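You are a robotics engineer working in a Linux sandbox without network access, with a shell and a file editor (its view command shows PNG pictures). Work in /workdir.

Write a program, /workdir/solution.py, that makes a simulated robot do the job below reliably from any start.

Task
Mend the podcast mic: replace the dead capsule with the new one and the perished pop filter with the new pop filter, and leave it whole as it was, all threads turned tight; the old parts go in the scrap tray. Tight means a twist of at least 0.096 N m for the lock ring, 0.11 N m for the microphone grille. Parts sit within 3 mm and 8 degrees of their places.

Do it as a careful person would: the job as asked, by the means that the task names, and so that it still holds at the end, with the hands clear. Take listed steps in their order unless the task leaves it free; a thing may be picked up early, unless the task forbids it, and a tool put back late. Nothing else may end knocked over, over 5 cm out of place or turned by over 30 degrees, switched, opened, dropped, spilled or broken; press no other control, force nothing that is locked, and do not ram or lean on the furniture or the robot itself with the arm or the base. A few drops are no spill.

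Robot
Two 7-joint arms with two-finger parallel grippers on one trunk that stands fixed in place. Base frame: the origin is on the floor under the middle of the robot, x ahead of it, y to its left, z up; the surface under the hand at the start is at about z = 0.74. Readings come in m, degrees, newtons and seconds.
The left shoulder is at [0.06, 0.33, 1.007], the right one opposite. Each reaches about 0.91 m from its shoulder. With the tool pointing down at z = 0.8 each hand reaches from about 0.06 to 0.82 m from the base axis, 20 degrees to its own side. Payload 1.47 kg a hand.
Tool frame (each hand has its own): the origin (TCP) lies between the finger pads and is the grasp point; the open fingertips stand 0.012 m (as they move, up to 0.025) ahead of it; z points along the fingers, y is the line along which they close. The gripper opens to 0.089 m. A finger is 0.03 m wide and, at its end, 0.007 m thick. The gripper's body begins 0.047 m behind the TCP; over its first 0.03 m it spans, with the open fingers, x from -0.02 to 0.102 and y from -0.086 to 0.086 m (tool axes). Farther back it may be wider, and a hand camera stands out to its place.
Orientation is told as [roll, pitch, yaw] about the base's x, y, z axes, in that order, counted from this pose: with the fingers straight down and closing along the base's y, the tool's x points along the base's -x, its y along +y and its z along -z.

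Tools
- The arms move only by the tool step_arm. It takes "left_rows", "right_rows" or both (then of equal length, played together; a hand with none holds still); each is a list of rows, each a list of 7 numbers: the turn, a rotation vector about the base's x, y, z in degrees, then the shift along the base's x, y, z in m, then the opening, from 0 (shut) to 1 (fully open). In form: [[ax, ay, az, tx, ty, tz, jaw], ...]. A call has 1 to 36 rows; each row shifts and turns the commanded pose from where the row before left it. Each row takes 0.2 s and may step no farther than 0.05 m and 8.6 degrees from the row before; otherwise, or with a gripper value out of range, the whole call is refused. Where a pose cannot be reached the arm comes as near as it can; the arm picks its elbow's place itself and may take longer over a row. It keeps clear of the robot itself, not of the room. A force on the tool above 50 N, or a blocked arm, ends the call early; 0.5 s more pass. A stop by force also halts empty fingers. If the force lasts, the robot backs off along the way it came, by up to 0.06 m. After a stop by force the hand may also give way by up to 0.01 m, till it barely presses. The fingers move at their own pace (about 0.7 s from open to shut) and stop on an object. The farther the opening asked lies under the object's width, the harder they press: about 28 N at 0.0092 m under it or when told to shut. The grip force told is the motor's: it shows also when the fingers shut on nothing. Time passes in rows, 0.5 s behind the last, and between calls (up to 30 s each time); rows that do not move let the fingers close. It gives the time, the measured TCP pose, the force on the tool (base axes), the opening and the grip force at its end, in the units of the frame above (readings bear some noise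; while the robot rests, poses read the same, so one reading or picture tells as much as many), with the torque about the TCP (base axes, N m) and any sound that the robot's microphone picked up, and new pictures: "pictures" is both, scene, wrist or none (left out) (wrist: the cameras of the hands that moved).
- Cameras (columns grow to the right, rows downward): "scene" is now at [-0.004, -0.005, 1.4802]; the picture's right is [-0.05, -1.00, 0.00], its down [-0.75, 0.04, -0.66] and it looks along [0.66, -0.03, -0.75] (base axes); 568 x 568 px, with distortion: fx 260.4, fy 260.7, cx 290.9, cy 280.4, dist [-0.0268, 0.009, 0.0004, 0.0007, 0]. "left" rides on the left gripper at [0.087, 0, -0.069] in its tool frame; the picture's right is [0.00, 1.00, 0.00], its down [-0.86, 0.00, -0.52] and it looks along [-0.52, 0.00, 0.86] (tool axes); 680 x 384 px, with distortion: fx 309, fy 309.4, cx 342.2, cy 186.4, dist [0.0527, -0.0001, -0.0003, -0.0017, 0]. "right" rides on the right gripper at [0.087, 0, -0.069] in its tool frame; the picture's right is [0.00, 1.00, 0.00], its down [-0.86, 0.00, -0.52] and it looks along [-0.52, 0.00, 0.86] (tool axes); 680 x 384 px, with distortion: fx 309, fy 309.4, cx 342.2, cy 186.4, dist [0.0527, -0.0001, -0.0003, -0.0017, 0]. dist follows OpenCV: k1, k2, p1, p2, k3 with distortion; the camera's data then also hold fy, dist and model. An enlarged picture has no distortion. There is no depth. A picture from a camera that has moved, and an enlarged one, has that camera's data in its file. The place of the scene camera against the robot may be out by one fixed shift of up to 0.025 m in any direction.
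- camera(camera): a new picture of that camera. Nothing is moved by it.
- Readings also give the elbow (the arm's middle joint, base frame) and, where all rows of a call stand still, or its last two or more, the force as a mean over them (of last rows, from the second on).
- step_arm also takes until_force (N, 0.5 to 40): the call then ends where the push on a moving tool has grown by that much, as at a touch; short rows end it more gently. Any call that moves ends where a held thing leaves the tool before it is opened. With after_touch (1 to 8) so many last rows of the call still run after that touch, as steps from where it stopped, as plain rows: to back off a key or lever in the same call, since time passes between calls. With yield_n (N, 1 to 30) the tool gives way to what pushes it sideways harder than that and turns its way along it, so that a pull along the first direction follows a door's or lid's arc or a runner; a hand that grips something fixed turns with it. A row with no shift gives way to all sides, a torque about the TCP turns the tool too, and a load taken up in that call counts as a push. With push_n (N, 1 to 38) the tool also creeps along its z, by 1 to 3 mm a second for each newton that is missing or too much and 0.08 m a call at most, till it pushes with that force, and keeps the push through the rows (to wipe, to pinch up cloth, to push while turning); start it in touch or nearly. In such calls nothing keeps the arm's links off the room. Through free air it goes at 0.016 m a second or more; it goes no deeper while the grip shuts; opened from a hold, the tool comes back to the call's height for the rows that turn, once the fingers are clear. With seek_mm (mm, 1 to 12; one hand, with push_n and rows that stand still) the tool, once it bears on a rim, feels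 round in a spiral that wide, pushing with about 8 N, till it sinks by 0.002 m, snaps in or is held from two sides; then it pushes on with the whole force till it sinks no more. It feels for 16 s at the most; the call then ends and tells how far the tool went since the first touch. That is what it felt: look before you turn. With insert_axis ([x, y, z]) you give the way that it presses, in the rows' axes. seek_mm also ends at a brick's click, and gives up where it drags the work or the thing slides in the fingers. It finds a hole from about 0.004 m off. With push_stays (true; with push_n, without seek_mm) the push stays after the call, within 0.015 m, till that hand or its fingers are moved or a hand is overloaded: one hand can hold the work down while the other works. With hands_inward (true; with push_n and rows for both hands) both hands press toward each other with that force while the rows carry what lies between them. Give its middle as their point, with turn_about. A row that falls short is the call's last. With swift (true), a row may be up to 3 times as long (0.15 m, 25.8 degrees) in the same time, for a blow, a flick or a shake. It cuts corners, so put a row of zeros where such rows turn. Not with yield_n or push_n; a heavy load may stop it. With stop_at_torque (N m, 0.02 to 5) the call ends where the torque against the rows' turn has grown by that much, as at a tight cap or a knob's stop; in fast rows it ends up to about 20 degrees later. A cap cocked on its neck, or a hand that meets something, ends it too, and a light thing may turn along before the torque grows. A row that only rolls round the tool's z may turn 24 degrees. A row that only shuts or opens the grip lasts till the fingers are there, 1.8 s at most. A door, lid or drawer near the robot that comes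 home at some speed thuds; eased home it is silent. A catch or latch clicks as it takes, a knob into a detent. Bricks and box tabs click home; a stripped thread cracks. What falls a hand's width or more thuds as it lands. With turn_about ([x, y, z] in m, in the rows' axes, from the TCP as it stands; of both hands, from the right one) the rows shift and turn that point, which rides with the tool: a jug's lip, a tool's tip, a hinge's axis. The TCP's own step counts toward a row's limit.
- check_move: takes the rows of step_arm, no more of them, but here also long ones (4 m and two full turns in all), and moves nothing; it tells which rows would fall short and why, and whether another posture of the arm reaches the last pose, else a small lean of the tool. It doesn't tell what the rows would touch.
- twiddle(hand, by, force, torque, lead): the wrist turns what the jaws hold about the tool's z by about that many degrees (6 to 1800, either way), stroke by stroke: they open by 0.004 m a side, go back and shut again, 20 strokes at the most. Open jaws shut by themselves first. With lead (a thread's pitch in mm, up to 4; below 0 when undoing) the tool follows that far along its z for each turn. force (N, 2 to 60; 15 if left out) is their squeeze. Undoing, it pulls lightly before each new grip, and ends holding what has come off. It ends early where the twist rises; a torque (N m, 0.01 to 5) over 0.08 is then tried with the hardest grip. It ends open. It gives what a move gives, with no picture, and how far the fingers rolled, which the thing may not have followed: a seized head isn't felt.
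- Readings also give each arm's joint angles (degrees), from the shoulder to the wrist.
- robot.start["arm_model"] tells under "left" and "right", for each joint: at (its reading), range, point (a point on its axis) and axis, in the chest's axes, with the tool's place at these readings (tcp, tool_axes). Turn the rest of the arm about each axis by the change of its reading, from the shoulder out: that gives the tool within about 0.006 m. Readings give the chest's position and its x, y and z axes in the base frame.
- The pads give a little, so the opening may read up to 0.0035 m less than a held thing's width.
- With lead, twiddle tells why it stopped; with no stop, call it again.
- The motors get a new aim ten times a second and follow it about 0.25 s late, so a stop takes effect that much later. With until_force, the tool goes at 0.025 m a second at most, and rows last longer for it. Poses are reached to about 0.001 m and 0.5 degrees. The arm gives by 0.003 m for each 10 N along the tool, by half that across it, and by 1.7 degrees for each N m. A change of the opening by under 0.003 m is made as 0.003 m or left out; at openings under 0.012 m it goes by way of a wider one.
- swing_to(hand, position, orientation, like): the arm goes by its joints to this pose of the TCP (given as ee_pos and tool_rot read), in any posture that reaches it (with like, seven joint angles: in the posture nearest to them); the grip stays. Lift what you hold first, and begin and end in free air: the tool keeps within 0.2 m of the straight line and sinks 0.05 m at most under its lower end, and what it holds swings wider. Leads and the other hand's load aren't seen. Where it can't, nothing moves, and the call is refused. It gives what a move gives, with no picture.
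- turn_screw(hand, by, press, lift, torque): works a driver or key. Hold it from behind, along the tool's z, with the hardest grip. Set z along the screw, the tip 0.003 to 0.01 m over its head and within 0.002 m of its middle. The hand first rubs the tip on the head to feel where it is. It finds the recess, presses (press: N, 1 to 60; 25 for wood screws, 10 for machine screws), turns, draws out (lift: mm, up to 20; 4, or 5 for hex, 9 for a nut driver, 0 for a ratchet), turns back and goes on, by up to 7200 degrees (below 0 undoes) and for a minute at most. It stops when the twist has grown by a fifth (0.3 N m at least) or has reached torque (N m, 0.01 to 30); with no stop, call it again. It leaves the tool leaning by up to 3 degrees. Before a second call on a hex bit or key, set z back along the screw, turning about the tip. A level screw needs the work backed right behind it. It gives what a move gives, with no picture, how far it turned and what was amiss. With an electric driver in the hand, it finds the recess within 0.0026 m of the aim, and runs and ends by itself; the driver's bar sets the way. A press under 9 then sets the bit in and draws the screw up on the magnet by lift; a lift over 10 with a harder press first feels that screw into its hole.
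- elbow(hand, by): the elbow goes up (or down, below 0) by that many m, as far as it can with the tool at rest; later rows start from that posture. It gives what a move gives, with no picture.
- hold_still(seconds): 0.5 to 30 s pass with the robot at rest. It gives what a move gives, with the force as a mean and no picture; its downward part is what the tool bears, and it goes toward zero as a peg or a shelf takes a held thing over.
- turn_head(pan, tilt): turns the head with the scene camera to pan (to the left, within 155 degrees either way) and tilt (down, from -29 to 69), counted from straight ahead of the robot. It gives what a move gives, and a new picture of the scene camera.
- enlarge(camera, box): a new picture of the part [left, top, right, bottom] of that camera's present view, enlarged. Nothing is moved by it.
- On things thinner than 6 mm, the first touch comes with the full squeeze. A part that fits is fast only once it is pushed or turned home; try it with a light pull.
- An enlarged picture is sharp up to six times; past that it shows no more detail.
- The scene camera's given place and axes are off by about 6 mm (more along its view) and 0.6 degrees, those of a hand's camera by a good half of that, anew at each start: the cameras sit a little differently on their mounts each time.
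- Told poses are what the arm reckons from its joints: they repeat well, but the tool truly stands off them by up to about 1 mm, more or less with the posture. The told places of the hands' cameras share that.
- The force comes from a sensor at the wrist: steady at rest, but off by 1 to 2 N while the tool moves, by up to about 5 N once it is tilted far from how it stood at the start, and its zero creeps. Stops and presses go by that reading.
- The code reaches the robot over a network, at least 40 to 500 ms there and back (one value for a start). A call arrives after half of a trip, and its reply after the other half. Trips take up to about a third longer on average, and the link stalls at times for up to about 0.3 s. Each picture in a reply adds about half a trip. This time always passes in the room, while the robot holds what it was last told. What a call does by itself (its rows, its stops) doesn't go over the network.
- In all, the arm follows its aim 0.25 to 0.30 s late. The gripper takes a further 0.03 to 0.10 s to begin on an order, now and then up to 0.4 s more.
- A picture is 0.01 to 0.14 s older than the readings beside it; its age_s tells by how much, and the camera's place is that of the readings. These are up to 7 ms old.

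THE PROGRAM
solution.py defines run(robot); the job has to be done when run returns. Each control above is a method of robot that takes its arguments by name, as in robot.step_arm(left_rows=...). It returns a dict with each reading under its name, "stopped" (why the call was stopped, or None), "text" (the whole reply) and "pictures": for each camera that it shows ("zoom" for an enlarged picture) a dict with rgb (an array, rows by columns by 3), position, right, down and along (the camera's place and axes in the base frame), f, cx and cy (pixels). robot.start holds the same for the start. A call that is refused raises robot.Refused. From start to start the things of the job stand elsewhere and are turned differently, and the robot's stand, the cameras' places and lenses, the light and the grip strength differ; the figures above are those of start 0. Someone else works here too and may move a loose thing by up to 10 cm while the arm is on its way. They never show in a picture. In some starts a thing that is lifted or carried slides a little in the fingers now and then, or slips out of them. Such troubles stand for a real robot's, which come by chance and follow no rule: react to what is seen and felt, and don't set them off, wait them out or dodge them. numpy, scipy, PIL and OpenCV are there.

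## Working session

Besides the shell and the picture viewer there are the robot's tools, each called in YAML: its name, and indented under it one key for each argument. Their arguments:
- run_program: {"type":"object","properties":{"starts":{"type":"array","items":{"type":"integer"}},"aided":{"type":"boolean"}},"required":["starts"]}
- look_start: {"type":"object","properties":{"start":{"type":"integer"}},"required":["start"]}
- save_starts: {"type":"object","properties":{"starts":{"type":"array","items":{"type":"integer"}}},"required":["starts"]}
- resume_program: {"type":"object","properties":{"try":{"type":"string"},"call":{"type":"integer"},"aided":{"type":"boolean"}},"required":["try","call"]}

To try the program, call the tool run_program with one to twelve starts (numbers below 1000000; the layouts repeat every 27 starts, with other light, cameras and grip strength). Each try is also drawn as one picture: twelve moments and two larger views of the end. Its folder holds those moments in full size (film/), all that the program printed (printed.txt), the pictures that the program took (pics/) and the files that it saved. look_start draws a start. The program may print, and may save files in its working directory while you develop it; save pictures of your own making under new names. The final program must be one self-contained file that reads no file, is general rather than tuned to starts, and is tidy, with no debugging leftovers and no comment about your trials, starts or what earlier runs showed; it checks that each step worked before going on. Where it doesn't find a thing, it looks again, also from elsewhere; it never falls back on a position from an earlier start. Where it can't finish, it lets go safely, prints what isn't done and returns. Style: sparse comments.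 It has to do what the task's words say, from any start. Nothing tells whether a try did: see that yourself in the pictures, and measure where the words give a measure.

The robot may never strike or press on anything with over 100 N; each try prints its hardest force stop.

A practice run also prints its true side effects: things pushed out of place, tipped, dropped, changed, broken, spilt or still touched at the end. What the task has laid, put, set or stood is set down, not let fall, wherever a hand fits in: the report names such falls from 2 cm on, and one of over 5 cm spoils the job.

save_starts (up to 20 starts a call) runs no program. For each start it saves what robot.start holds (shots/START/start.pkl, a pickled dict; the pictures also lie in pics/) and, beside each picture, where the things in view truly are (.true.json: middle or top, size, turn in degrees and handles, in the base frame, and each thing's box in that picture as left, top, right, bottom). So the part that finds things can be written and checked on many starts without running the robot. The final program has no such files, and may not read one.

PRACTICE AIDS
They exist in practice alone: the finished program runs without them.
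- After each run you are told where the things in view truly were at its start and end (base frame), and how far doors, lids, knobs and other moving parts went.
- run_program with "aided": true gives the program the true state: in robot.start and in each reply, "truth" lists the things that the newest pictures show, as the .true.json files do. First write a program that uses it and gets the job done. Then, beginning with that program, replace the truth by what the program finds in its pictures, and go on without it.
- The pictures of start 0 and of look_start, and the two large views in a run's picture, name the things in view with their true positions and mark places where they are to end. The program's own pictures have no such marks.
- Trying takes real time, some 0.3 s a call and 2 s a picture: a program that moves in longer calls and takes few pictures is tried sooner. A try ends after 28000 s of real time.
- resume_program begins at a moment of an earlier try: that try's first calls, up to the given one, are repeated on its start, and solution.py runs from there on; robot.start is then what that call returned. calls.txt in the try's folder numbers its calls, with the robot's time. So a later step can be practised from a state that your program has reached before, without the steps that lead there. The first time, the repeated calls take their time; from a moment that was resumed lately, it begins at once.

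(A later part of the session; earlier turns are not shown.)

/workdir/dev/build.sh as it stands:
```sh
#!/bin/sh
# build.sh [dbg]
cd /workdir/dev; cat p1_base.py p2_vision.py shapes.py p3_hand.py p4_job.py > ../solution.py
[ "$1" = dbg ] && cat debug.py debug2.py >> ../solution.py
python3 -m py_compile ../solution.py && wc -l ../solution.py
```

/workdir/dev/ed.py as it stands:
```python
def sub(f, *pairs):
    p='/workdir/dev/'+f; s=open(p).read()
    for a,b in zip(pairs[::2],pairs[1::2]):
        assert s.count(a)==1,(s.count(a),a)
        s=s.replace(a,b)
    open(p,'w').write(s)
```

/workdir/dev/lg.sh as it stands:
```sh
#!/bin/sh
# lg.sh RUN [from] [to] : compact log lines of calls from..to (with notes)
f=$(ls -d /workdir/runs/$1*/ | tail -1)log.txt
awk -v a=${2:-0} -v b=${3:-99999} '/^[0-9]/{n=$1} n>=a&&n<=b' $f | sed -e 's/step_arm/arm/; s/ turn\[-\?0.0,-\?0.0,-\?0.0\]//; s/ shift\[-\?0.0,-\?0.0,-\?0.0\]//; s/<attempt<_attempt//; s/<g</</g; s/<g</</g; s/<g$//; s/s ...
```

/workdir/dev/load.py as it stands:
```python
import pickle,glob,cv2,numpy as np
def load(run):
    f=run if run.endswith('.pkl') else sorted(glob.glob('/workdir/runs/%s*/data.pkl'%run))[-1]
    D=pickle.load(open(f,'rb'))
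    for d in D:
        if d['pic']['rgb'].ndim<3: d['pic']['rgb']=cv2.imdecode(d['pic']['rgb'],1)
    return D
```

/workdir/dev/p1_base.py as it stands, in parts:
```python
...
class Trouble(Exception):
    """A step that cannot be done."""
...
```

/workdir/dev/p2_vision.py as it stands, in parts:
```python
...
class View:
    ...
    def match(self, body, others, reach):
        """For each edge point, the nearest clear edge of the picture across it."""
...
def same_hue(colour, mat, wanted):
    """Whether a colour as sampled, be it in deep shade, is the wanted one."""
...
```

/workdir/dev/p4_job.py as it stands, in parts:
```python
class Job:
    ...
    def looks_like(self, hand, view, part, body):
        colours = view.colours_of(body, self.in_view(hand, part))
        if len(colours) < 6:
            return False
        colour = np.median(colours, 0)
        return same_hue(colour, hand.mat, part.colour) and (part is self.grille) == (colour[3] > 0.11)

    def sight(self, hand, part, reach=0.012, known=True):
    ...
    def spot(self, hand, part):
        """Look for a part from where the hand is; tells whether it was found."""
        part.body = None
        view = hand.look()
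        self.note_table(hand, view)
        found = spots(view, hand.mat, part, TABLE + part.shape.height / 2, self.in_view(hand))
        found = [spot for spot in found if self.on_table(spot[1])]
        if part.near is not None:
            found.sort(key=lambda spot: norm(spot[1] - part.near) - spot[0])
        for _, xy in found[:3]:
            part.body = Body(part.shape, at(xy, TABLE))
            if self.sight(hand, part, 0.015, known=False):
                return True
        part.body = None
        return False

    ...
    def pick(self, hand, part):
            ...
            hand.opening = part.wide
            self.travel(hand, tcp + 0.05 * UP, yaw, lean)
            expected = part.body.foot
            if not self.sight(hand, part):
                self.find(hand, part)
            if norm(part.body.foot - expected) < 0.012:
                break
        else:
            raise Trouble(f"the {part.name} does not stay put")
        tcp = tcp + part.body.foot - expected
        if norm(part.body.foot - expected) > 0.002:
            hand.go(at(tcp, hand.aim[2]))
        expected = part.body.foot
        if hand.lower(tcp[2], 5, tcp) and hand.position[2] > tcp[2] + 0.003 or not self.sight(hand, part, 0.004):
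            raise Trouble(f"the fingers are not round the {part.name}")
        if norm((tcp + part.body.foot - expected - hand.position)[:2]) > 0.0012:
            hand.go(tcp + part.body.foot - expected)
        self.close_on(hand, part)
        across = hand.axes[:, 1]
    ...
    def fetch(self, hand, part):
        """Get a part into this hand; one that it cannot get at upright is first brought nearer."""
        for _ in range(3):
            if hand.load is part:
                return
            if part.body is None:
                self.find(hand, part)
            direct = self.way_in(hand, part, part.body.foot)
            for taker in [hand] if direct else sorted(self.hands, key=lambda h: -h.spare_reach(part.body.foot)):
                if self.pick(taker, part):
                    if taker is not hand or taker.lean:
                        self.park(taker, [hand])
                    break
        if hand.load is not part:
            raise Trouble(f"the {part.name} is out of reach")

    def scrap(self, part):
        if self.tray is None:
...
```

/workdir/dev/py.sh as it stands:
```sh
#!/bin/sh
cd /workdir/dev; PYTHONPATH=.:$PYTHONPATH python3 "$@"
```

```bash
cd /workdir/dev; cat > /tmp/e.py <<'E'
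from ed import sub
sub('p4_job.py',
'''        return same_hue(colour, hand.mat, part.colour) and (part is self.grille) == (colour[3] > 0.11)
''','''        grain_fits = colour[3] > 0.1 if part is self.grille else colour[3] < 0.14
        return grain_fits and same_hue(colour, hand.mat, part.colour)
''','''        else:
            raise Trouble(f"the {part.name} does not stay put")
''','''        else:
            part.body = None
            raise Trouble(f"the {part.name} does not stay put")
''','''        if hand.load is not part:
            raise Trouble(f"the {part.name} is out of reach")
''','''        if hand.load is not part:
            part.body = None
            raise Trouble(f"the {part.name} is out of reach")
''')
E
./py.sh /tmp/e.py && ./build.sh dbg
cat > odd.sh <<'E'
#!/bin/sh
# odd.sh RUNPREFIX : unusual notes per run
for d in /workdir/runs/$1*/; do echo "== $(basename $d) $(tail -1 $d/printed.txt)"
awk '/^[0-9]/{n=$1; if($0~/heard/){match($0,/.heard.[^}]*/); print n, substr($0,RSTART,60)}; if($0~/passed its limit|blocked|left the tool/){match($0,/STOP.{0,90}/); print n, substr($0,RSTART,100), substr($0,index($0," @"),60)}} /^# (SIGHT.* False|INSPECT.* False|ONMIC.* None|!!|Traceback|debug)/{print n, substr($0,1,'${W:-210}')}' $d/log.txt; done
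E
chmod +x odd.sh; ./odd.sh 048_start4; ./odd.sh 048_start3
```

```text
1346 ../solution.py
== 048_start4 t 860 calls 472 cpu 52
35 STOP stopped in row 1 (left hand): the held thing left the tool; the commanded pose is now the measu  @move<pull_off<take_off<attempt<_attempt<_attempt2
466 STOP stopped in row 13 (left hand): the held thing left the tool; the commanded pose is now the meas  @move<lower<insert<put_on<attempt<_attempt
== 048_start3 t 676 calls 438 cpu 50
37 STOP stopped in row 1 (left hand): the held thing left the tool; the commanded pose is now the measu  @move<go<pull_off<take_off<attempt<_attempt
339 STOP stopped in row 1 (right hand): the held thing left the tool; the commanded pose is now the meas  @jaws<close_on<pick<fetch<put_on<attempt
414 # SIGHT foam windshield False [0.4649, 0.0359, 0.74] err[76.9, 17.9, 0.5] tilt0 q0.27 d[7.4, -0.8, 0.0] t0.0
432 STOP stopped in row 14 (left hand): the held thing left the tool; the commanded pose is now the meas  @move<lower<insert<put_on<attempt<_attempt
```

run_program:
  starts: [6,7,8,9,10,11,12]
  aided: true

```text
start 6: the program ran to its end; ended at 817 s after 413 calls; force stops 0; side effects: none; picture: runs/049_start6/film.png
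truly, at the start (base frame, m): podcast mic middle [0.637, 0.098, 0.795], turned -100.0 degrees; new capsule middle [0.755, -0.024, 0.759], turned 152.0 degrees; new pop filter middle [0.77, -0.167, 0.755], turned -121.0 degrees; foam windshield middle [0.637, 0.098, 0.875], turned -100.0 degrees; microphone grille middle [0.637, 0.098, 0.86], turned -100.0 degrees; scrap top [0.666, 0.359, 0.744], turned -107.0 degrees; spares board middle [0.732, -0.195, 0.745], turned -99.0 degrees; scrap tray middle [0.666, 0.359, 0.752], turned -107.0 degrees
truly, at the end (base frame, m): podcast mic middle [0.637, 0.098, 0.795], turned -100.0 degrees; resonator cap middle [0.637, 0.098, 0.872], turned -96.0 degrees; foam windshield middle [0.637, 0.098, 0.875], turned -100.0 degrees; microphone grille middle [0.637, 0.098, 0.86], turned 80.0 degrees; dead capsule middle [0.663, 0.39, 0.763], turned -43.0 degrees; perished pop filter middle [0.655, 0.339, 0.753], turned -68.0 degrees; scrap top [0.667, 0.359, 0.744], turned -107.0 degrees; scrap tray middle [0.667, 0.359, 0.752], turned -107.0 degrees
Trouble: the new capsule is out of reach
Trouble: the fingers are not round the resonator cap
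The mic is mended.
t 817 calls 414 cpu 55

start 7: the program ran to its end; ended at 704 s after 389 calls; force stops 0; side effects: none; picture: runs/049_start7/film.png
truly, at the start (base frame, m): podcast mic middle [0.55, -0.037, 0.795], turned -31.0 degrees; new capsule middle [0.541, -0.384, 0.765], turned 51.0 degrees; new pop filter middle [0.63, -0.312, 0.755], turned 66.0 degrees; foam windshield middle [0.55, -0.037, 0.875], turned -31.0 degrees; microphone grille middle [0.55, -0.037, 0.86], turned -31.0 degrees; scrap top [0.563, 0.213, 0.744], turned -69.0 degrees; scrap tray middle [0.563, 0.213, 0.752], turned -69.0 degrees; spares board middle [0.612, -0.35, 0.745], turned -105.0 degrees
truly, at the end (base frame, m): podcast mic middle [0.55, -0.037, 0.795], turned -32.0 degrees; foam windshield middle [0.551, -0.037, 0.875], turned -32.0 degrees; microphone grille middle [0.55, -0.037, 0.86], turned 105.0 degrees; dead capsule middle [0.564, 0.201, 0.763], turned -18.0 degrees; perished pop filter middle [0.567, 0.249, 0.753], turned 44.0 degrees; scrap top [0.563, 0.213, 0.744], turned -69.0 degrees; spares board middle [0.612, -0.35, 0.745], turned -105.0 degrees; scrap tray middle [0.563, 0.213, 0.752], turned -69.0 degrees; red tour t-shirt middle [0.6, 0.651, 0.781], its own corners (two of the hem, then the upper outer ends) [[0.464, 0.695, 0.742], [0.6, 0.669, 0.741], [0.514, 0.574, 0.743], [0.53, 0.729, 0.741]], the middle of its top edge [0.739, 0.642, 0.749], 13% lying open
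The mic is mended.
t 704 calls 390 cpu 46

start 8: the program ran to its end; ended at 702 s after 395 calls; force stops 0; side effects: none; picture: runs/049_start8/film.png
truly, at the start (base frame, m): podcast mic middle [0.652, -0.097, 0.795], turned -49.0 degrees; new capsule middle [0.708, -0.337, 0.765], turned -143.0 degrees; new pop filter middle [0.643, -0.436, 0.755], turned 148.0 degrees; foam windshield middle [0.652, -0.097, 0.875], turned -49.0 degrees; microphone grille middle [0.652, -0.097, 0.86], turned -49.0 degrees; scrap top [0.697, 0.13, 0.744], turned -67.0 degrees
truly, at the end (base frame, m): podcast mic middle [0.652, -0.097, 0.795], turned -49.0 degrees; resonator cap middle [0.653, -0.098, 0.872], turned -47.0 degrees; foam windshield middle [0.653, -0.097, 0.875], turned -44.0 degrees; microphone grille middle [0.652, -0.097, 0.86], turned 86.0 degrees; dead capsule middle [0.709, 0.114, 0.763], turned -32.0 degrees; perished pop filter middle [0.673, 0.151, 0.753], turned -55.0 degrees; scrap top [0.697, 0.131, 0.744], turned -67.0 degrees; spares board middle [0.679, -0.398, 0.745], turned -83.0 degrees; red tour t-shirt middle [0.7, 0.601, 0.781], its own corners (two of the hem, then the upper outer ends) [[0.564, 0.645, 0.742], [0.7, 0.619, 0.741], [0.614, 0.524, 0.743], [0.63, 0.679, 0.741]], the middle of its top edge [0.839, 0.592, 0.749], 13% lying open
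Trouble: the dead capsule slipped out of the fingers
The mic is mended.
t 702 calls 396 cpu 50

start 9: the program ran to its end; ended at 661 s after 394 calls; force stops 0; side effects: none; picture: runs/049_start9/film.png
truly, at the start (base frame, m): podcast mic middle [0.574, -0.108, 0.795], turned -65.0 degrees; new capsule middle [0.698, -0.253, 0.765], turned -45.0 degrees; new pop filter middle [0.656, -0.349, 0.755], turned -149.0 degrees; foam windshield middle [0.574, -0.108, 0.875], turned -65.0 degrees; microphone grille middle [0.574, -0.108, 0.86], turned -65.0 degrees; scrap top [0.655, 0.189, 0.744], turned -74.0 degrees; spares board middle [0.648, -0.383, 0.745], turned -83.0 degrees; scrap tray middle [0.655, 0.189, 0.752], turned -74.0 degrees
truly, at the end (base frame, m): podcast mic middle [0.574, -0.108, 0.795], turned -65.0 degrees; foam windshield middle [0.573, -0.107, 0.875], turned -66.0 degrees; microphone grille middle [0.574, -0.108, 0.86], turned 65.0 degrees; dead capsule middle [0.666, 0.168, 0.763], turned -49.0 degrees; perished pop filter middle [0.639, 0.208, 0.753], turned 46.0 degrees; scrap top [0.656, 0.189, 0.744], turned -74.0 degrees; spares board middle [0.648, -0.383, 0.745], turned -83.0 degrees; red tour t-shirt middle [0.65, 0.601, 0.781], its own corners (two of the hem, then the upper outer ends) [[0.514, 0.645, 0.742], [0.65, 0.619, 0.741], [0.564, 0.524, 0.743], [0.58, 0.679, 0.741]], the middle of its top edge [0.789, 0.592, 0.749], 13% lying open; scrap tray middle [0.656, 0.189, 0.752], turned -74.0 degrees
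The mic is mended.
t 661 calls 395 cpu 50

start 10: the program ran to its end; ended at 666 s after 394 calls; force stops 0; side effects: none; picture: runs/049_start10/film.png
truly, at the start (base frame, m): podcast mic middle [0.602, 0.061, 0.795], turned -112.0 degrees; new capsule middle [0.723, -0.149, 0.765], turned -113.0 degrees; new pop filter middle [0.62, -0.315, 0.755], turned -35.0 degrees; foam windshield middle [0.602, 0.061, 0.875], turned -112.0 degrees; microphone grille middle [0.602, 0.061, 0.86], turned -112.0 degrees; scrap top [0.638, 0.321, 0.744], turned -55.0 degrees; scrap tray middle [0.638, 0.321, 0.752], turned -55.0 degrees; spares board middle [0.666, -0.272, 0.745], turned -86.0 degrees
truly, at the end (base frame, m): podcast mic middle [0.602, 0.061, 0.795], turned -112.0 degrees; foam windshield middle [0.603, 0.06, 0.875], turned -114.0 degrees; microphone grille middle [0.602, 0.061, 0.86], turned 76.0 degrees; dead capsule middle [0.632, 0.348, 0.763], turned -15.0 degrees; perished pop filter middle [0.651, 0.303, 0.753], turned -77.0 degrees; scrap top [0.639, 0.321, 0.744], turned -55.0 degrees; scrap tray middle [0.639, 0.321, 0.752], turned -55.0 degrees; spares board middle [0.666, -0.272, 0.745], turned -86.0 degrees
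The mic is mended.
t 666 calls 395 cpu 57

start 11: the program ran to its end; ended at 859 s after 437 calls; force stops 0; side effects: none; picture: runs/049_start11/film.png
truly, at the start (base frame, m): podcast mic middle [0.591, 0.016, 0.795], turned -119.0 degrees; new capsule middle [0.608, -0.216, 0.765], turned 121.0 degrees; new pop filter middle [0.549, -0.224, 0.755], turned 132.0 degrees; foam windshield middle [0.591, 0.016, 0.875], turned -119.0 degrees; microphone grille middle [0.591, 0.016, 0.86], turned -119.0 degrees; scrap top [0.642, 0.258, 0.744], turned -115.0 degrees; scrap tray middle [0.642, 0.258, 0.752], turned -115.0 degrees
truly, at the end (base frame, m): podcast mic middle [0.591, 0.016, 0.795], turned -119.0 degrees; new capsule middle [0.592, 0.016, 0.855], turned -178.0 degrees; damping ring middle [0.592, 0.016, 0.857], turned -89.0 degrees; resonator cap middle [0.592, 0.016, 0.872], turned -117.0 degrees; new pop filter middle [0.592, 0.017, 0.874], turned 162.0 degrees; foam windshield middle [0.592, 0.016, 0.875], turned -114.0 degrees; lock ring middle [0.591, 0.016, 0.854], turned -128.0 degrees; microphone grille middle [0.591, 0.016, 0.86], turned 16.0 degrees; dead capsule middle [0.627, 0.24, 0.763], turned -103.0 degrees; perished pop filter middle [0.66, 0.276, 0.753], turned -99.0 degrees; scrap top [0.642, 0.258, 0.744], turned -115.0 degrees; spares board middle [0.617, -0.292, 0.745], turned -71.0 degrees; scrap tray middle [0.642, 0.258, 0.752], turned -115.0 degrees
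Trouble: the lock ring does not go onto the mic
The mic is mended.
t 859 calls 438 cpu 55

start 12: the program ran to its end; ended at 695 s after 397 calls; force stops 0; side effects: mc ring on the floor; picture: runs/049_start12/film.png
truly, at the start (base frame, m): podcast mic middle [0.48, -0.022, 0.795], turned -39.0 degrees; new capsule middle [0.582, -0.273, 0.765], turned -163.0 degrees; new pop filter middle [0.612, -0.206, 0.755], turned -3.0 degrees; foam windshield middle [0.48, -0.022, 0.875], turned -39.0 degrees; microphone grille middle [0.48, -0.022, 0.86], turned -39.0 degrees; scrap top [0.557, 0.282, 0.744], turned -71.0 degrees; spares board middle [0.577, -0.301, 0.745], turned -85.0 degrees; scrap tray middle [0.557, 0.282, 0.752], turned -71.0 degrees
truly, at the end (base frame, m): podcast mic middle [0.48, -0.022, 0.795], turned -39.0 degrees; new capsule middle [0.481, -0.022, 0.855], turned -123.0 degrees; damping ring middle [0.48, -0.022, 0.857], turned -26.0 degrees; resonator cap middle [0.385, 0.082, 0.745], turned -32.0 degrees; new pop filter middle [0.612, -0.206, 0.755], turned -3.0 degrees; foam windshield middle [0.479, 0.121, 0.768], turned -36.0 degrees; lock ring middle [0.457, 0.029, 0.023], turned 107.0 degrees; microphone grille middle [0.402, -0.14, 0.773], turned 85.0 degrees; dead capsule middle [0.57, 0.267, 0.763], turned -29.0 degrees; perished pop filter middle [0.539, 0.304, 0.753], turned 71.0 degrees; scrap top [0.557, 0.282, 0.744], turned -71.0 degrees; scrap tray middle [0.557, 0.282, 0.752], turned -71.0 degrees; spares board middle [0.577, -0.301, 0.745], turned -85.0 degrees; red tour t-shirt middle [0.55, 0.701, 0.781], its own corners (two of the hem, then the upper outer ends) [[0.414, 0.745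, 0.742], [0.55, 0.719, 0.741], [0.464, 0.624, 0.743], [0.48, 0.779, 0.741]], the middle of its top edge [0.689, 0.692, 0.749], 13% lying open
Trouble: the lock ring slipped out of the fingers
Trouble: the lock ring is out of reach
Trouble: the lock ring is out of reach
Trouble: the lock ring is out of reach
Trouble: the right hand did not get to [ 0.751 -0.168  0.818]
Trouble: the right hand did not get to [ 0.751 -0.168  0.818]
Not done: fit the lock ring; fit the resonator cap; fit the new pop filter; fit the grille; fit the foam windshield
t 694 calls 398 cpu 106
```

```bash
cd /workdir/dev; ./odd.sh 049 | grep -v 'left the tool.*insert'
```

```text
== 049_start10 t 666 calls 395 cpu 57
12 # SIGHT new capsule False [0.855, -0.588, 0.74] err[132.0, -439.0, -6.1] tilt0 q0.52 d[-9.1, 2.2, 0.0] t0.0 | q0.47 d[-6.5, 10.6, 0.0] t0.0 | q0.57 d[3.2, -14.2, 0.0] t0.0
13 # SIGHT new capsule False [0.816, -0.585, 0.74] err[93.0, -436.0, -6.1] tilt0 q0.55 d[-4.2, -0.1, 0.0] t0.0
14 # SIGHT new capsule False [0.495, -0.591, 0.74] err[-228.0, -442.0, -6.1] tilt0 q0.60 d[-12.2, -14.8, 0.0] t0.0
== 049_start11 t 859 calls 438 cpu 55
43 STOP stopped in row 17 (right hand): the held thing left the tool; the commanded pose is now the mea  @move<lower<set_down<park<g<take_off
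294 # SIGHT lock ring False [0.5425, 0.1471, 0.74] err[-57.5, 23.1, 0.6] tilt0 q0.07 d[-11.2, -6.5, 0.0] t0.0
370 STOP stopped in row 1 (right hand): the held thing left the tool; the commanded pose is now the meas  @move<go<pick<fetch<put_on<attempt
== 049_start12 t 694 calls 398 cpu 106
36 STOP stopped in row 1 (right hand): the held thing left the tool; the commanded pose is now the meas  @move<pull_off<take_off<attempt<_attempt<_attempt2
214 STOP stopped in row 1 (left hand): the held thing left the tool; the commanded pose is now the measu  @jaws<close_on<pick<fetch<scrap<attempt
271 'heard': 'thud','stopped in row 5 (right hand)': 'the held t
271 STOP stopped in row 5 (right hand): the held thing left the tool; the commanded pose is now the meas  @move<go<fly<travel<go_over_mic<g
271 # !! go_over_mic raised the lock ring slipped out of the fingers
272 'heard': 'thud'} @jaws<recover<attempt<_attempt<_attempt2
277 # SIGHT lock ring False [0.324, 0.18, 0.74] truth? unseen q0.24 d[-2.2, -0.2, 0.0] t0.0
278 # SIGHT lock ring False [0.303, 0.024, 0.74] truth? unseen q0.19 d[10.1, -7.1, 0.0] t0.0
279 # SIGHT lock ring False [0.756, 0.063, 0.74] truth? unseen q0.28 d[2.1, -6.1, 0.0] t0.0
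287 # SIGHT lock ring False [0.5848, 0.0209, 0.74] truth? unseen q0.31 d[12.0, -11.9, 0.0] t0.0
289 # SIGHT lock ring False [0.723, -0.072, 0.74] truth? unseen q0.30 d[-14.7, -7.7, 0.0] t0.0
290 # SIGHT lock ring False [0.756, 0.096, 0.74] truth? unseen q0.00 d[0.0, 0.0, 0.0] t0.0
294 # SIGHT lock ring False [0.777, 0.015, 0.74] truth? unseen q0.50 d[-15.0, 4.9, 0.0] t0.0
295 # SIGHT lock ring False [0.504, 0.048, 0.74] truth? unseen q0.50 d[4.7, -11.8, 0.0] t0.0
296 # SIGHT lock ring False [0.855, -0.195, 0.74] truth? unseen q0.46 d[-13.6, 14.5, 0.0] t0.0
299 # SIGHT lock ring False [0.573, 0.021, 0.74] truth? unseen q0.57 d[12.7, 0.5, 0.0] t0.0
300 # SIGHT lock ring False [0.456, -0.129, 0.74] truth? unseen q0.79 d[-9.2, 1.4, 0.0] t0.0 | col[0.09, 0.04, -0.06, 0.4] n82 False
301 # SIGHT lock ring False [0.798, -0.012, 0.74] truth? unseen q0.00 d[0.0, 0.0, 0.0] t0.0
304 # SIGHT lock ring False [0.759, 0.051, 0.74] truth? unseen q0.23 d[-13.9, -3.3, 0.0] t0.0
305 # SIGHT lock ring False [0.381, -0.174, 0.74] truth? unseen q0.85 d[5.5, 12.1, 0.0] t0.0 | col[0.09, 0.04, -0.1, 0.39] n67 False
311 # SIGHT lock ring False [0.771, 0.018, 0.74] truth? unseen q0.52 d[-8.5, 1.9, 0.0] t0.0
312 # SIGHT lock ring False [0.852, -0.192, 0.74] truth? unseen q0.45 d[-13.2, 12.7, 0.0] t0.0
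313 # SIGHT lock ring False [0.723, -0.081, 0.74] truth? unseen q0.24 d[3.1, 10.2, 0.0] t0.0
316 # SIGHT lock ring False [0.573, 0.021, 0.74] truth? unseen q0.56 d[11.9, -9.1, 0.0] t0.0
317 # SIGHT lock ring False [0.456, -0.129, 0.74] truth? unseen q0.83 d[-10.3, -4.1, 0.0] t0.0 | col[0.09, 0.03, -0.11, 0.39] n83 False
324 # SIGHT lock ring False [0.5598, -0.048, 0.74] truth? unseen q0.58 d[-10.4, 8.5, 0.0] t0.0
326 # SIGHT lock ring False [0.573, 0.189, 0.74] truth? unseen q0.70 d[14.5, 16.1, 0.0] t0.0 | col[-0.01, -0.07, -0.99, 0.09] n1 False
332 # SIGHT lock ring False [0.783, 0.018, 0.74] truth? unseen q0.48 d[-8.2, 1.4, 0.0] t0.0
333 # SIGHT lock ring False [0.846, -0.312, 0.74] truth? unseen q0.47 d[4.4, -4.1, 0.0] t0.0
334 # SIGHT lock ring False [0.486, 0.051, 0.74] truth? unseen q0.42 d[14.4, -11.0, 0.0] t0.0
337 # SIGHT lock ring False [0.573, 0.018, 0.74] truth? unseen q0.57 d[11.7, -4.8, 0.0] t0.0
338 # SIGHT lock ring False [0.456, -0.129, 0.74] truth? unseen q0.84 d[-9.6, -1.2, 0.0] t0.0 | col[0.09, 0.03, -0.13, 0.4] n82 False
339 # SIGHT lock ring False [0.798, -0.012, 0.74] truth? unseen q0.00 d[0.0, 0.0, 0.0] t0.0
347 # SIGHT lock ring False [0.786, 0.015, 0.74] truth? unseen q0.48 d[-13.0, 1.6, 0.0] t0.0
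348 # SIGHT lock ring False [0.846, -0.312, 0.74] truth? unseen q0.43 d[4.4, -4.0, 0.0] t0.0
349 # SIGHT lock ring False [0.717, -0.18, 0.74] truth? unseen q0.60 d[6.7, -5.4, 0.0] t0.0
352 # SIGHT lock ring False [0.573, 0.018, 0.74] truth? unseen q0.56 d[11.8, -5.5, 0.0] t0.0
353 # SIGHT lock ring False [0.456, -0.129, 0.74] truth? unseen q0.84 d[-9.8, -1.8, 0.0] t0.0 | col[0.09, 0.04, -0.1, 0.4] n79 False
360 # SIGHT lock ring False [0.5422, -0.0858, 0.74] truth? unseen q0.46 d[-5.4, 7.9, 0.0] t0.0
367 # SIGHT lock ring False [0.78, -0.006, 0.74] truth? unseen q0.46 d[-11.6, 5.1, 0.0] t0.0
373 # SIGHT lock ring False [0.795, 0.015, 0.74] truth? unseen q0.51 d[-14.5, -1.7, 0.0] t0.0
374 # SIGHT lock ring False [0.897, -0.168, 0.74] truth? unseen q0.40 d[-15.2, 1.2, 0.0] t0.0
379 # SIGHT lock ring False [0.7305, -0.1904, 0.74] truth? unseen q0.48 d[11.9, 8.5, 0.0] t0.0
381 # SIGHT lock ring False [0.729, -0.222, 0.74] truth? unseen q0.29 d[-6.0, -11.9, 0.0] t0.0
382 # SIGHT lock ring False [0.753, -0.12, 0.74] truth? unseen q0.47 d[13.8, -14.9, 0.0] t0.0
383 # SIGHT lock ring False [0.864, -0.201, 0.74] truth? unseen q0.52 d[0.1, -0.1, 0.0] t0.0
386 # SIGHT lock ring False [0.723, -0.249, 0.74] truth? unseen q0.19 d[0.5, -0.4, 0.0] t0.0
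== 049_start6 t 817 calls 414 cpu 55
34 STOP stopped in row 7 (left hand): the held thing left the tool; the commanded pose is now the measu  @move<pull_off<take_off<attempt<_attempt<_attempt2
289 # SIGHT resonator cap False [0.5105, 0.1597, 0.74] truth? unseen q0.36 d[-5.4, 3.9, 0.0] t0.0
294 # SIGHT resonator cap False [0.5105, 0.1597, 0.74] err[-23.5, 46.7, 0.3] tilt0 q0.00 d[0.0, 0.0, 0.0] t0.0
328 STOP stopped in row 1 (right hand): the held thing left the tool; the commanded pose is now the meas  @jaws<close_on<pick<fetch<put_on<attempt
== 049_start7 t 704 calls 390 cpu 46
43 STOP stopped in row 17 (right hand): the held thing left the tool; the commanded pose is now the mea  @move<lower<set_down<park<g<take_off
== 049_start8 t 702 calls 396 cpu 50
36 STOP stopped in row 8 (right hand): the held thing left the tool; the commanded pose is now the meas  @move<pull_off<take_off<attempt<_attempt<_attempt2
187 STOP stopped in row 3 (left hand): the held thing left the tool; the commanded pose is now the measu  @move<go<pick<fetch<scrap<attempt
218 STOP stopped in row 1 (left hand): the held thing left the tool; the commanded pose is now the measu  @jaws<close_on<pick<fetch<scrap<attempt
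== 049_start9 t 661 calls 395 cpu 50
221 # SIGHT new capsule False [0.7088, -0.2479, 0.746] err[79.8, 36.1, -0.1] tilt0 q0.12 d[4.3, 3.2, 0.0] t0.0
327 STOP stopped in row 1 (right hand): the held thing left the tool; the commanded pose is now the meas  @move<go<pick<fetch<put_on<attempt
```

```bash
cd /workdir/dev; W=420 ./lg.sh 049_start12 262 276 | grep -v 'enlarge\|camera'; W=400 ./lg.sh 049_start8 184 190 | grep -v 'enlarge\|camera';  W=300 ./lg.sh 049_start11 262 296 | grep -v 'enlarge\|camera' | cut -c1-200
```

```text
# ONMIC damping ring 0.0014 err[-0.7, -1.3, 0.1] tilt0 q0.92 d[0.0, -0.1, -1.6] t0.0 | col[-0.43, -0.42, -0.79, 0.06] n35 True
# ==== STEP put_on lock ring t 460.5 call 263
263 463.7 arm R n8 turn[0.2,-0.2,29.9] shift[-69.0,212.3,-10.5] jaw0.0510 -> p[0.4114,0.1887,0.91] r[-0.1,0.3,51.1] F[0.3,0.1,0.2] M[-0.02,0.06,0.0] gap0.0513 g0.1 j[43,35,18,79,-11,68,-169] @move<go<fly<travel<pick<fetch
264 465.2 arm R n4 turn[0.2,-0.1,0.0] shift[-1.2,0.0,-73.2] jaw0.0510 -> p[0.4091,0.1887,0.8375] r[0.0,-0.3,51.1] F[0.3,0.0,0.3] M[-0.01,0.05,-0.01] gap0.0513 g0.1 j[44,38,16,86,-12,57,-168] @move<go<fly<travel<pick<fetch
265 467.2 arm R n3 turn[-0.1,0.1,-0.0] shift[0.4,0.0,-19.2] jaw0.0510 until_force=6 -> p[0.4092,0.1887,0.8178] r[0.0,-0.2,51.1] F[0.2,0.3,0.4] M[-0.06,0.06,0.0] gap0.0513 g0.1 j[44,40,16,86,-12,55,-168] @move<go<fly<travel<pick<fetch
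# SIGHT lock ring True [0.41, 0.1887, 0.74] err[-1.0, -1.3, 0.6] tilt0 q0.87 d[0.1, 0.0, 0.0] t0.0
267 471.4 arm R n11 shift[0.3,0.0,-49.9] jaw0.0510 until_force=5 -> p[0.4096,0.1882,0.7673] r[0.0,0.0,51.1] F[0.0,0.1,0.2] M[-0.02,0.01,0.0] gap0.0513 g0.1 j[44,45,15,87,-14,50,-167] @move<lower<pick<fetch<put_on<attempt
# SIGHT lock ring True [0.4097, 0.1886, 0.74] err[-1.3, -1.4, 0.6] tilt0 q0.85 d[-0.4, -0.1, 0.0] t0.0
269 474.2 arm R n1 jaw0.0280 -> p[0.4096,0.1884,0.768] r[0.0,-0.1,51.1] F[0.1,0.0,0.2] M[0.0,0.04,0.0] gap0.0348 g26.5 j[44,45,15,87,-14,50,-167] @jaws<close_on<pick<fetch<put_on<attempt
270 475.6 arm R n3 shift[0.0,0.0,20.0] jaw0.0280 -> p[0.4093,0.1888,0.7883] r[0.0,-0.1,51.1] F[0.4,0.3,0.0] M[-0.05,0.07,0.0] gap0.0348 g26.2 j[44,43,16,87,-14,52,-167] @move<go<pick<fetch<put_on<attempt
271 477.7 arm R n5 shift[0.0,0.0,125.6] jaw0.0280 -> p[0.4096,0.1889,0.9134] r[0.0,0.0,51.1] F[0.1,0.2,0.1] M[-0.03,0.03,0.0] gap0.0279 g0.0 j[44,34,17,80,-10,67,-169] STOP row 5 (right hand): the held thing left the tool; the commanded pose is now the measured one EXTRA {'heard': 'thud','stopped in row 5 (right hand)': 'the held thing left the tool; the commanded pose is now the measured one'} @move<go<fly<travel<go
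# !! go_over_mic raised the lock ring slipped out of the fingers
272 478.9 arm R n1 jaw0.0399 -> p[0.4095,0.1885,0.9133] r[0.0,-0.1,51.1] F[0.1,0.2,0.2] M[-0.04,0.03,0.0] gap0.04 g0.1 j[43,34,17,80,-10,67,-169] EXTRA {'heard': 'thud'} @jaws<recover<_attempt2
273 479.9 arm R n1 shift[0.0,0.0,-2.7] jaw0.0399 -> p[0.4096,0.1887,0.91] r[0.0,-0.1,51.1] F[0.1,0.1,-0.1] M[-0.03,0.04,0.0] gap0.04 g0.0 j[43,34,17,80,-10,67,-169] @move<recover<_attempt2
274 484.4 arm R n18 turn[0.0,0.0,-66.1] shift[-9.6,-568.9,119.3] jaw0.0399 -> p[0.3997,-0.3801,1.0297] r[0.2,0.1,-15.0] F[0.1,0.3,0.1] M[-0.05,0.04,-0.01] gap0.04 g0.0 j[7,-27,-13,132,-6,75,-168] @move<go<fly<rest<travel<find
275 486.6 arm L n7 turn[0.0,0.0,-22.0] shift[9.6,-191.2,-30.1] jaw0.0480 -> p[0.4099,0.1878,1.0003] r[0.1,0.3,-6.8] F[-0.1,0.1,0.2] M[0.0,-0.02,0.0] gap0.0484 g0.0 j[30,-19,-6,130,-2,69,-163] @move<go<fly<travel<find<fetch
184 329.7 arm L n11 shift[-0.4,0.0,-49.9] jaw0.0436 until_force=5 -> p[0.5078,0.0787,0.7852] r[0.0,0.1,-4.4] F[-0.2,-0.2,0.0] M[0.02,-0.02,0.01] gap0.0432 g0.2 j[39,24,-10,118,7,38,-160] @move<lower<pick<fetch<scrap<attempt
# SIGHT dead capsule True [0.5085, 0.0783, 0.74] err[-0.5, 0.3, -0.1] tilt0 q0.85 d[1.0, -0.0, 0.0] t0.0
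186 332.5 arm L n1 jaw0.0140 -> p[0.5076,0.0786,0.7853] r[0.0,0.1,-4.5] F[-0.3,-0.2,0.0] M[0.02,-0.03,0.01] gap0.0209 g15.6 j[40,24,-10,118,7,38,-160] @jaws<close_on<pick<fetch<scrap<attempt
187 334.0 arm L n3 shift[0.0,0.0,20.0] jaw0.0140 -> p[0.5071,0.0787,0.8049] r[0.0,0.1,-4.5] F[-0.2,-0.3,-0.1] M[0.04,-0.02,0.0] gap0.0139 g0.1 j[40,22,-11,118,6,41,-159] STOP row 3 (left hand): the held thing left the tool; the commanded pose is now the measured one EXTRA {'stopped in row 3 (left hand)': 'the held thing left the tool; the commanded pose is now the measured one'} @move<go<pick<fetc
188 335.2 arm L n1 jaw0.0259 -> p[0.5072,0.0786,0.805] r[0.0,0.1,-4.5] F[-0.2,-0.3,-0.2] M[0.03,-0.02,0.0] gap0.0261 g0.1 j[40,22,-11,118,6,41,-159] @jaws<recover<_attempt2
189 337.3 arm L n7 turn[-0.0,-0.1,-0.0] shift[0.0,0.0,82.4] jaw0.0259 -> p[0.5071,0.0789,0.8873] r[0.0,0.1,-4.5] F[-0.2,-0.3,-0.2] M[0.03,-0.02,-0.01] gap0.0261 g0.0 j[39,13,-10,114,3,53,-157] @move<recover<_attempt2
190 339.1 arm L n5 turn[0.0,0.0,-9.8] shift[0.0,0.0,112.7] jaw0.0259 -> p[0.5069,0.0789,0.9999] r[-0.1,0.2,-14.2] F[-0.3,-0.3,-0.1] M[0.04,-0.02,0.01] gap0.0261 g0.1 j[38,7,-9,103,1,70,-166] @move<go<fly<travel<find<fetch
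262 491.1 arm R n3 shift[0.0,0.0,20.0] jaw0.0280 -> p[0.4532,0.1731,0.788] r[-0.1,0.0,46.9] F[-0.6,-0.5,-0.9] M[0.06,-0.08,-0.01] gap0.0348 g21.8 j[46,45,8,82,-8,53,-171] @move<go<pick<fetch<put_on<at
263 493.8 arm R n5 shift[0.0,0.0,125.8] jaw0.0280 -> p[0.4536,0.174,0.9129] r[-0.1,0.0,46.9] F[-0.2,-0.4,-0.4] M[0.05,-0.03,-0.01] gap0.0348 g21.7 j[44,37,11,75,-7,69,-171] @move<go<fly<travel<go_over
264 496.2 arm R n8 turn[0.0,0.0,-29.0] shift[137.6,-157.7,11.3] jaw0.0280 -> p[0.5913,0.0157,0.9244] r[0.1,0.2,18.2] F[-0.5,-0.6,-0.9] M[0.07,-0.07,-0.01] gap0.0348 g21.7 j[31,35,2,75,-1,70,-164] @mov
# MIC [0.5913, 0.0157] true [0.591, 0.016, 0.795] yaw -119.0 q0.90 d[0.5, -0.2, 0.0] t0.0
# INSPECT lock ring True held [0.7, 0.0, 28.1] err[-0.4, -0.5, 0.9] tilt0 q0.81 d[-0.0, -0.0, 5.6] t0.4
267 499.8 arm R n2 shift[0.9,0.1,0.0] jaw0.0280 -> p[0.5918,0.0165,0.9251] r[0.1,0.3,18.2] F[-0.5,-0.4,-0.8] M[0.04,-0.06,-0.01] gap0.0348 g22.1 j[31,35,2,75,-1,70,-164] @move<go<insert<put_on
268 503.1 arm R n12 shift[0.0,0.0,-51.2] jaw0.0280 until_force=6 -> p[0.5914,0.0162,0.8814] r[0.0,-0.1,18.2] F[-0.2,-0.9,0.1] M[0.13,-0.04,-0.01] gap0.0335 g20.3 j[31,37,3,80,-2,64,-164] STOP row 12 (
269 520.5 arm R n2 jaw0.0280 push_n=5 seek_mm=2.5 -> p[0.5932,0.0164,0.8806] r[0.3,0.1,19.1] F[-2.4,-1.5,6.0] M[0.0,-0.06,-0.04] gap0.0335 g19.6 j[30,37,4,79,-3,64,-165] EXTRA {'the right tool went si
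270 521.8 arm R n2 turn[-0.3,-0.2,0.0] shift[-1.2,-0.5,2.3] jaw0.0280 -> p[0.5922,0.0159,0.8806] r[-0.1,-0.1,19.2] F[2.0,1.3,1.0] M[0.12,-0.07,-0.01] gap0.0335 g19.8 j[30,37,4,80,-3,64,-164] @move<ins
271 523.1 arm R n2 shift[0.0,0.0,-9.2] jaw0.0280 until_force=6 -> p[0.592,0.0161,0.8805] r[-0.2,0.0,19.1] F[1.5,0.5,-0.1] M[0.13,-0.14,-0.01] gap0.0335 g19.5 j[30,37,5,80,-3,64,-164] STOP row 2 (right
272 538.4 arm R n2 jaw0.0280 push_n=5 seek_mm=2.5 -> p[0.5925,0.0162,0.8801] r[-0.5,0.7,18.8] F[0.8,0.4,0.6] M[0.07,-0.04,-0.02] gap0.0335 g20.0 j[29,38,6,78,-4,65,-163] STOP row 2 (right hand): it sa
273 539.7 arm R n2 turn[0.7,-0.5,-0.0] shift[-0.5,-0.3,1.9] jaw0.0280 -> p[0.592,0.0162,0.8819] r[-0.1,0.1,18.8] F[-0.3,0.0,-0.4] M[-0.01,-0.03,-0.01] gap0.0335 g20.3 j[29,37,6,79,-4,64,-164] @move<in
274 541.2 arm R n2 shift[0.0,0.0,-8.3] jaw0.0280 until_force=6 -> p[0.5922,0.0162,0.88] r[-0.1,0.1,18.8] F[-0.3,-0.7,-0.1] M[0.11,-0.05,-0.01] gap0.0335 g19.7 j[29,37,6,79,-4,64,-164] STOP row 2 (righ
275 548.0 arm R n2 jaw0.0280 push_n=5 seek_mm=2.5 -> p[0.5943,0.0181,0.8803] r[-0.4,0.2,18.6] F[-1.1,-1.3,-0.2] M[0.01,0.0,-0.01] gap0.0335 g20.1 j[29,38,6,78,-5,65,-163] STOP row 2 (right hand): it s
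276 549.3 arm R n2 turn[0.4,-0.1,-0.0] shift[-2.3,-2.2,1.2] jaw0.0280 -> p[0.5924,0.0159,0.881] r[0.0,-0.3,18.6] F[-0.4,-0.7,-0.8] M[0.11,-0.06,-0.01] gap0.0335 g19.5 j[28,37,6,80,-4,63,-163] @move<in
277 550.7 arm R n2 shift[0.0,0.0,-7.8] jaw0.0280 until_force=6 -> p[0.5929,0.0164,0.8794] r[0.0,-0.3,18.6] F[-0.3,-0.5,0.1] M[0.06,-0.05,-0.01] gap0.0335 g20.4 j[28,37,6,80,-4,63,-163] STOP row 2 (rig
278 557.4 arm R n2 jaw0.0280 push_n=5 seek_mm=2.5 -> p[0.5941,0.0178,0.8792] r[-0.2,0.1,18.4] F[-0.8,-1.2,0.5] M[0.05,-0.09,-0.01] gap0.0335 g20.2 j[28,38,7,78,-5,64,-162] STOP row 2 (right hand): it 
279 558.6 arm R n2 turn[0.2,-0.0,-0.0] shift[-2.1,-1.9,1.7] jaw0.0280 -> p[0.5914,0.0163,0.8805] r[-0.2,0.0,18.4] F[-0.8,-0.9,-0.6] M[0.11,-0.1,-0.01] gap0.0335 g20.2 j[28,37,7,80,-5,64,-162] @move<in
# INSPECT lock ring True held [0.7, -0.0, 25.9] err[-0.2, 0.0, -1.8] tilt12 q0.58 d[-0.0, -0.0, 7.4] t0.3
281 561.3 arm R n5 turn[0.2,0.1,0.0] shift[0.0,0.0,31.2] jaw0.0280 -> p[0.5923,0.0158,0.9117] r[0.3,-0.1,18.4] F[-0.6,-0.7,-0.7] M[0.1,-0.08,-0.02] gap0.0335 g20.2 j[28,35,8,77,-4,68,-163] @move<go<re
282 563.5 arm R n6 turn[-0.2,0.0,1.2] shift[-49.1,131.1,0.1] jaw0.0280 -> p[0.5426,0.1468,0.9123] r[0.0,-0.1,19.7] F[-0.5,-0.5,-0.6] M[0.07,-0.06,-0.01] gap0.0335 g19.5 j[39,48,10,57,-8,76,-152] @move
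# INSPECT lock ring True held [0.7, -0.0, 25.9] err[0.0, 0.6, -1.0] tilt12 q0.46 d[-0.3, -0.1, 5.5] t1.4
285 566.8 arm R n4 shift[0.2,0.1,-74.0] jaw0.0280 -> p[0.5427,0.1468,0.8379] r[0.0,0.0,19.7] F[-0.3,-0.6,-0.8] M[0.08,-0.04,-0.01] gap0.0335 g19.8 j[39,50,10,64,-9,66,-151] @move<go<set_down<park<reco
286 571.0 arm R n17 shift[0.0,0.0,-80.0] jaw0.0280 until_force=3 -> p[0.5427,0.1475,0.7677] r[0.0,-0.1,19.8] F[-0.6,-1.0,0.2] M[0.11,-0.07,-0.01] gap0.0335 g19.7 j[40,56,8,66,-8,58,-151] STOP row 17 (
287 572.3 arm R n1 jaw0.0470 -> p[0.5426,0.1475,0.7677] r[0.0,-0.1,19.8] F[-0.7,-0.8,-0.4] M[0.11,-0.1,-0.01] gap0.0473 g0.0 j[40,56,8,66,-8,58,-151] @jaws<set_down<park<recover<attempt
288 574.0 arm R n4 turn[-0.0,0.1,-0.0] shift[0.0,0.0,50.3] jaw0.0470 -> p[0.5428,0.1473,0.8181] r[0.0,-0.1,19.7] F[-0.6,-0.8,-0.1] M[0.11,-0.07,-0.01] gap0.0473 g0.1 j[39,52,9,65,-8,64,-151] @move<go<
# SIGHT lock ring True [0.5425, 0.1471, 0.74] err[-0.5, 0.1, 0.6] tilt0 q0.87 d[0.4, -0.1, 0.0] t0.0
290 576.3 arm R n1 jaw0.0593 -> p[0.5428,0.1473,0.8178] r[0.0,-0.1,19.7] F[-0.7,-0.7,-0.3] M[0.09,-0.09,-0.01] gap0.0593 g0.2 j[39,52,9,65,-8,64,-151] @jaws<recover<_attempt2
291 578.7 arm R n8 turn[-0.0,0.1,0.0] shift[0.0,0.0,92.6] jaw0.0593 -> p[0.5429,0.1469,0.9105] r[0.1,0.4,19.8] F[-0.6,-0.4,-0.9] M[0.05,-0.07,-0.01] gap0.0593 g0.0 j[39,48,10,56,-8,77,-152] @move<reco
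292 580.2 arm R n3 turn[0.0,0.0,-0.1] shift[-0.3,-0.2,-73.7] jaw0.0510 -> p[0.5432,0.1471,0.8374] r[0.1,0.3,19.7] F[-0.3,-0.8,-0.6] M[0.11,-0.03,-0.01] gap0.0512 g0.0 j[38,51,11,63,-9,67,-151] @move<g
293 582.2 arm R n3 turn[0.0,-0.1,-0.0] shift[-0.3,0.0,-19.2] jaw0.0510 until_force=6 -> p[0.5427,0.147,0.8177] r[0.1,0.4,19.8] F[-0.8,-0.3,-0.1] M[0.04,-0.11,-0.01] gap0.0512 g0.1 j[38,52,11,64,-9,64,
# SIGHT lock ring False [0.5425, 0.1471, 0.74] err[-57.5, 23.1, 0.6] tilt0 q0.07 d[-11.2, -6.5, 0.0] t0.0
296 586.0 arm R n4 turn[0.0,-0.1,-0.0] shift[0.0,0.0,92.8] jaw0.0510 -> p[0.5431,0.1475,0.9111] r[0.1,-0.2,19.2] F[-0.5,-0.2,0.0] M[0.01,-0.07,-0.01] gap0.0512 g0.1 j[38,48,12,57,-9,76,-151] @move<go<
```

```bash
cd /workdir; for d in runs/04[89]*/; do echo "== $d"; awk '/STEP put_on/{printf "\n  %s %s:", $5,$6} /<insert/{match($0,/-> p\[[^]]*\]/); p=substr($0,RSTART+5,RLENGTH-6); split(p,a,","); match($0,/gap[0-9.]*/); g=substr($0,RSTART+3,RLENGTH-3); if($0~/lower<insert/) printf " L%s(%s)",a[3],g; else if($0~/until|move/) printf ""} /seek_mm/{match($0,/-> p\[[^]]*\]/); p=substr($0,RSTART+5,RLENGTH-6); split(p,a,","); printf " S%s",a[3]}' $d/log.txt | grep -v '^$' | sed 's/  */ /g' | tr '\n' ';' | sed 's/ 0\./ ./g; s/L0/L/g; s/S0/S/g; s/(0.0/(/g; s/new //g; s/ ring//g; s/windshield//; s/resonator //; s/ t:/:/' ; echo; done
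```

```text
== runs/048_start0/
 capsule: L.8925(208) S.8809 L.8808(208); damping: L.8794(273) L.8795(273); lock: L.878(348) S.8753 L.8753(348); cap: L.8921(268); pop: L.8927(343); grille: L.8765(455); foam : L.8792(556) L.8747(559);
== runs/048_start2/
 capsule: L.8813(209); damping: L.8796(272) L.8794(268); lock:;
== runs/048_start3/
 capsule: L.8807(209); damping: L.879(276) L.8792(276); lock: L.8778(349) S.8753 L.8753(344); cap: L.8929(267); pop: L.8923(351); grille: L.876(448); foam : L.8734(556) L.873(556);
== runs/048_start4/
 capsule: L.88(208); damping: L.8795(273); lock: L.8758(349); cap: L.8928(269); pop: L.9033(344) S.8588 L.8618(344); grille: L.8764(456) L.8765(456); foam : L.8744(561) L.8743(561);
== runs/048_start5/
 capsule: L.8811(208); damping: L.8793(272); lock: L.8756(34); cap: L.8928(265); pop: L.897(352); grille: L.8763(447); foam : L.8734(56) L.8733(56) L.8719(56);
== runs/048_start6/
 capsule:;
== runs/049_start10/
 capsule: L.8813(207); damping: L.8795(269); lock: L.8754(348); cap: L.8925(264); pop: L.8923(352); grille: L.8766(464); foam : L.8728(559);
== runs/049_start11/
 capsule: L.8931(208) S.8817 L.8816(208); damping: L.8802(268); lock: L.8814(335) S.8806 L.8805(335) S.8801 L.88(335) S.8803 L.8794(335) S.8792 L.8756(341); cap: L.8932(265); pop: L.8969(351); grille: L.8764(463); foam : L.9047(556) L.8759(556);
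== runs/049_start12/
 capsule: L.8817(209); damping: L.8791(268); lock:;
== runs/049_start6/
 capsule: L.8815(209); damping: L.8793(277); lock: L.8751(35); cap: L.8927(27); pop: L.8924(346); grille: L.8762(464); foam : L.8765(555);
== runs/049_start7/
 capsule: L.8806(208); damping: L.8793(268); lock: L.8771(348) S.8748 L.8748(348); cap: L.8924(264); pop: L.9052(336) S.8895 L.8896(348); grille: L.8762(464); foam : L.8743(56);
== runs/049_start8/
 capsule: L.8844(209); damping: L.8797(273); lock: L.8756(339); cap: L.8929(267); pop: L.8968(348); grille: L.8769(455); foam : L.8734(56);
== runs/049_start9/
 capsule: L.8812(207); damping: L.8798(272); lock: L.8775(347) S.8752 L.8752(347); cap: L.8928(269); pop: L.8974(343); grille: L.8762(462); foam : L.8738(561);
```

```bash
cd /workdir/dev
./py.sh res.py 049_start11; ./py.sh - <<'E'
import pickle,glob
s=pickle.load(open(sorted(glob.glob('/workdir/shots/*/start.pkl'))[0],'rb'))
for j in s['arm_model']['right']['joints'] if 'joints' in s['arm_model']['right'] else s['arm_model']['right']: print(j)
from load import load
D=load('049_start11'); print(D[60]['all']['lock ring'])
E
```

```text
{2: ('get_ready', []), 30: ('take_off', ['foam windshield']), 47: ('take_off', ['grille']), 79: ('take_off', ['perished pop filter']), 98: ('take_off', ['resonator cap']), 116: ('take_off', ['lock ring']), 149: ('take_off', ['damping ring']), 165: ('take_off', ['dead capsule']), 181: ('scrap', ['dead capsule']), 199: ('scrap', ['perished pop filter']), 217: ('put_on', ['new capsule']), 237: ('put_on', ['damping ring']), 254: ('put_on', ['lock ring']), 343: ('put_on', ['resonator cap']), 362: ('put_on', ['new pop filter']), 380: ('put_on', ['grille']), 417: ('put_on', ['foam windshield'])}
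at
range
point
axis
slides
tcp
tool_axesTraceback (most recent call last):
  File "<stdin>", line 5, in <module>
KeyError: 'all'
```

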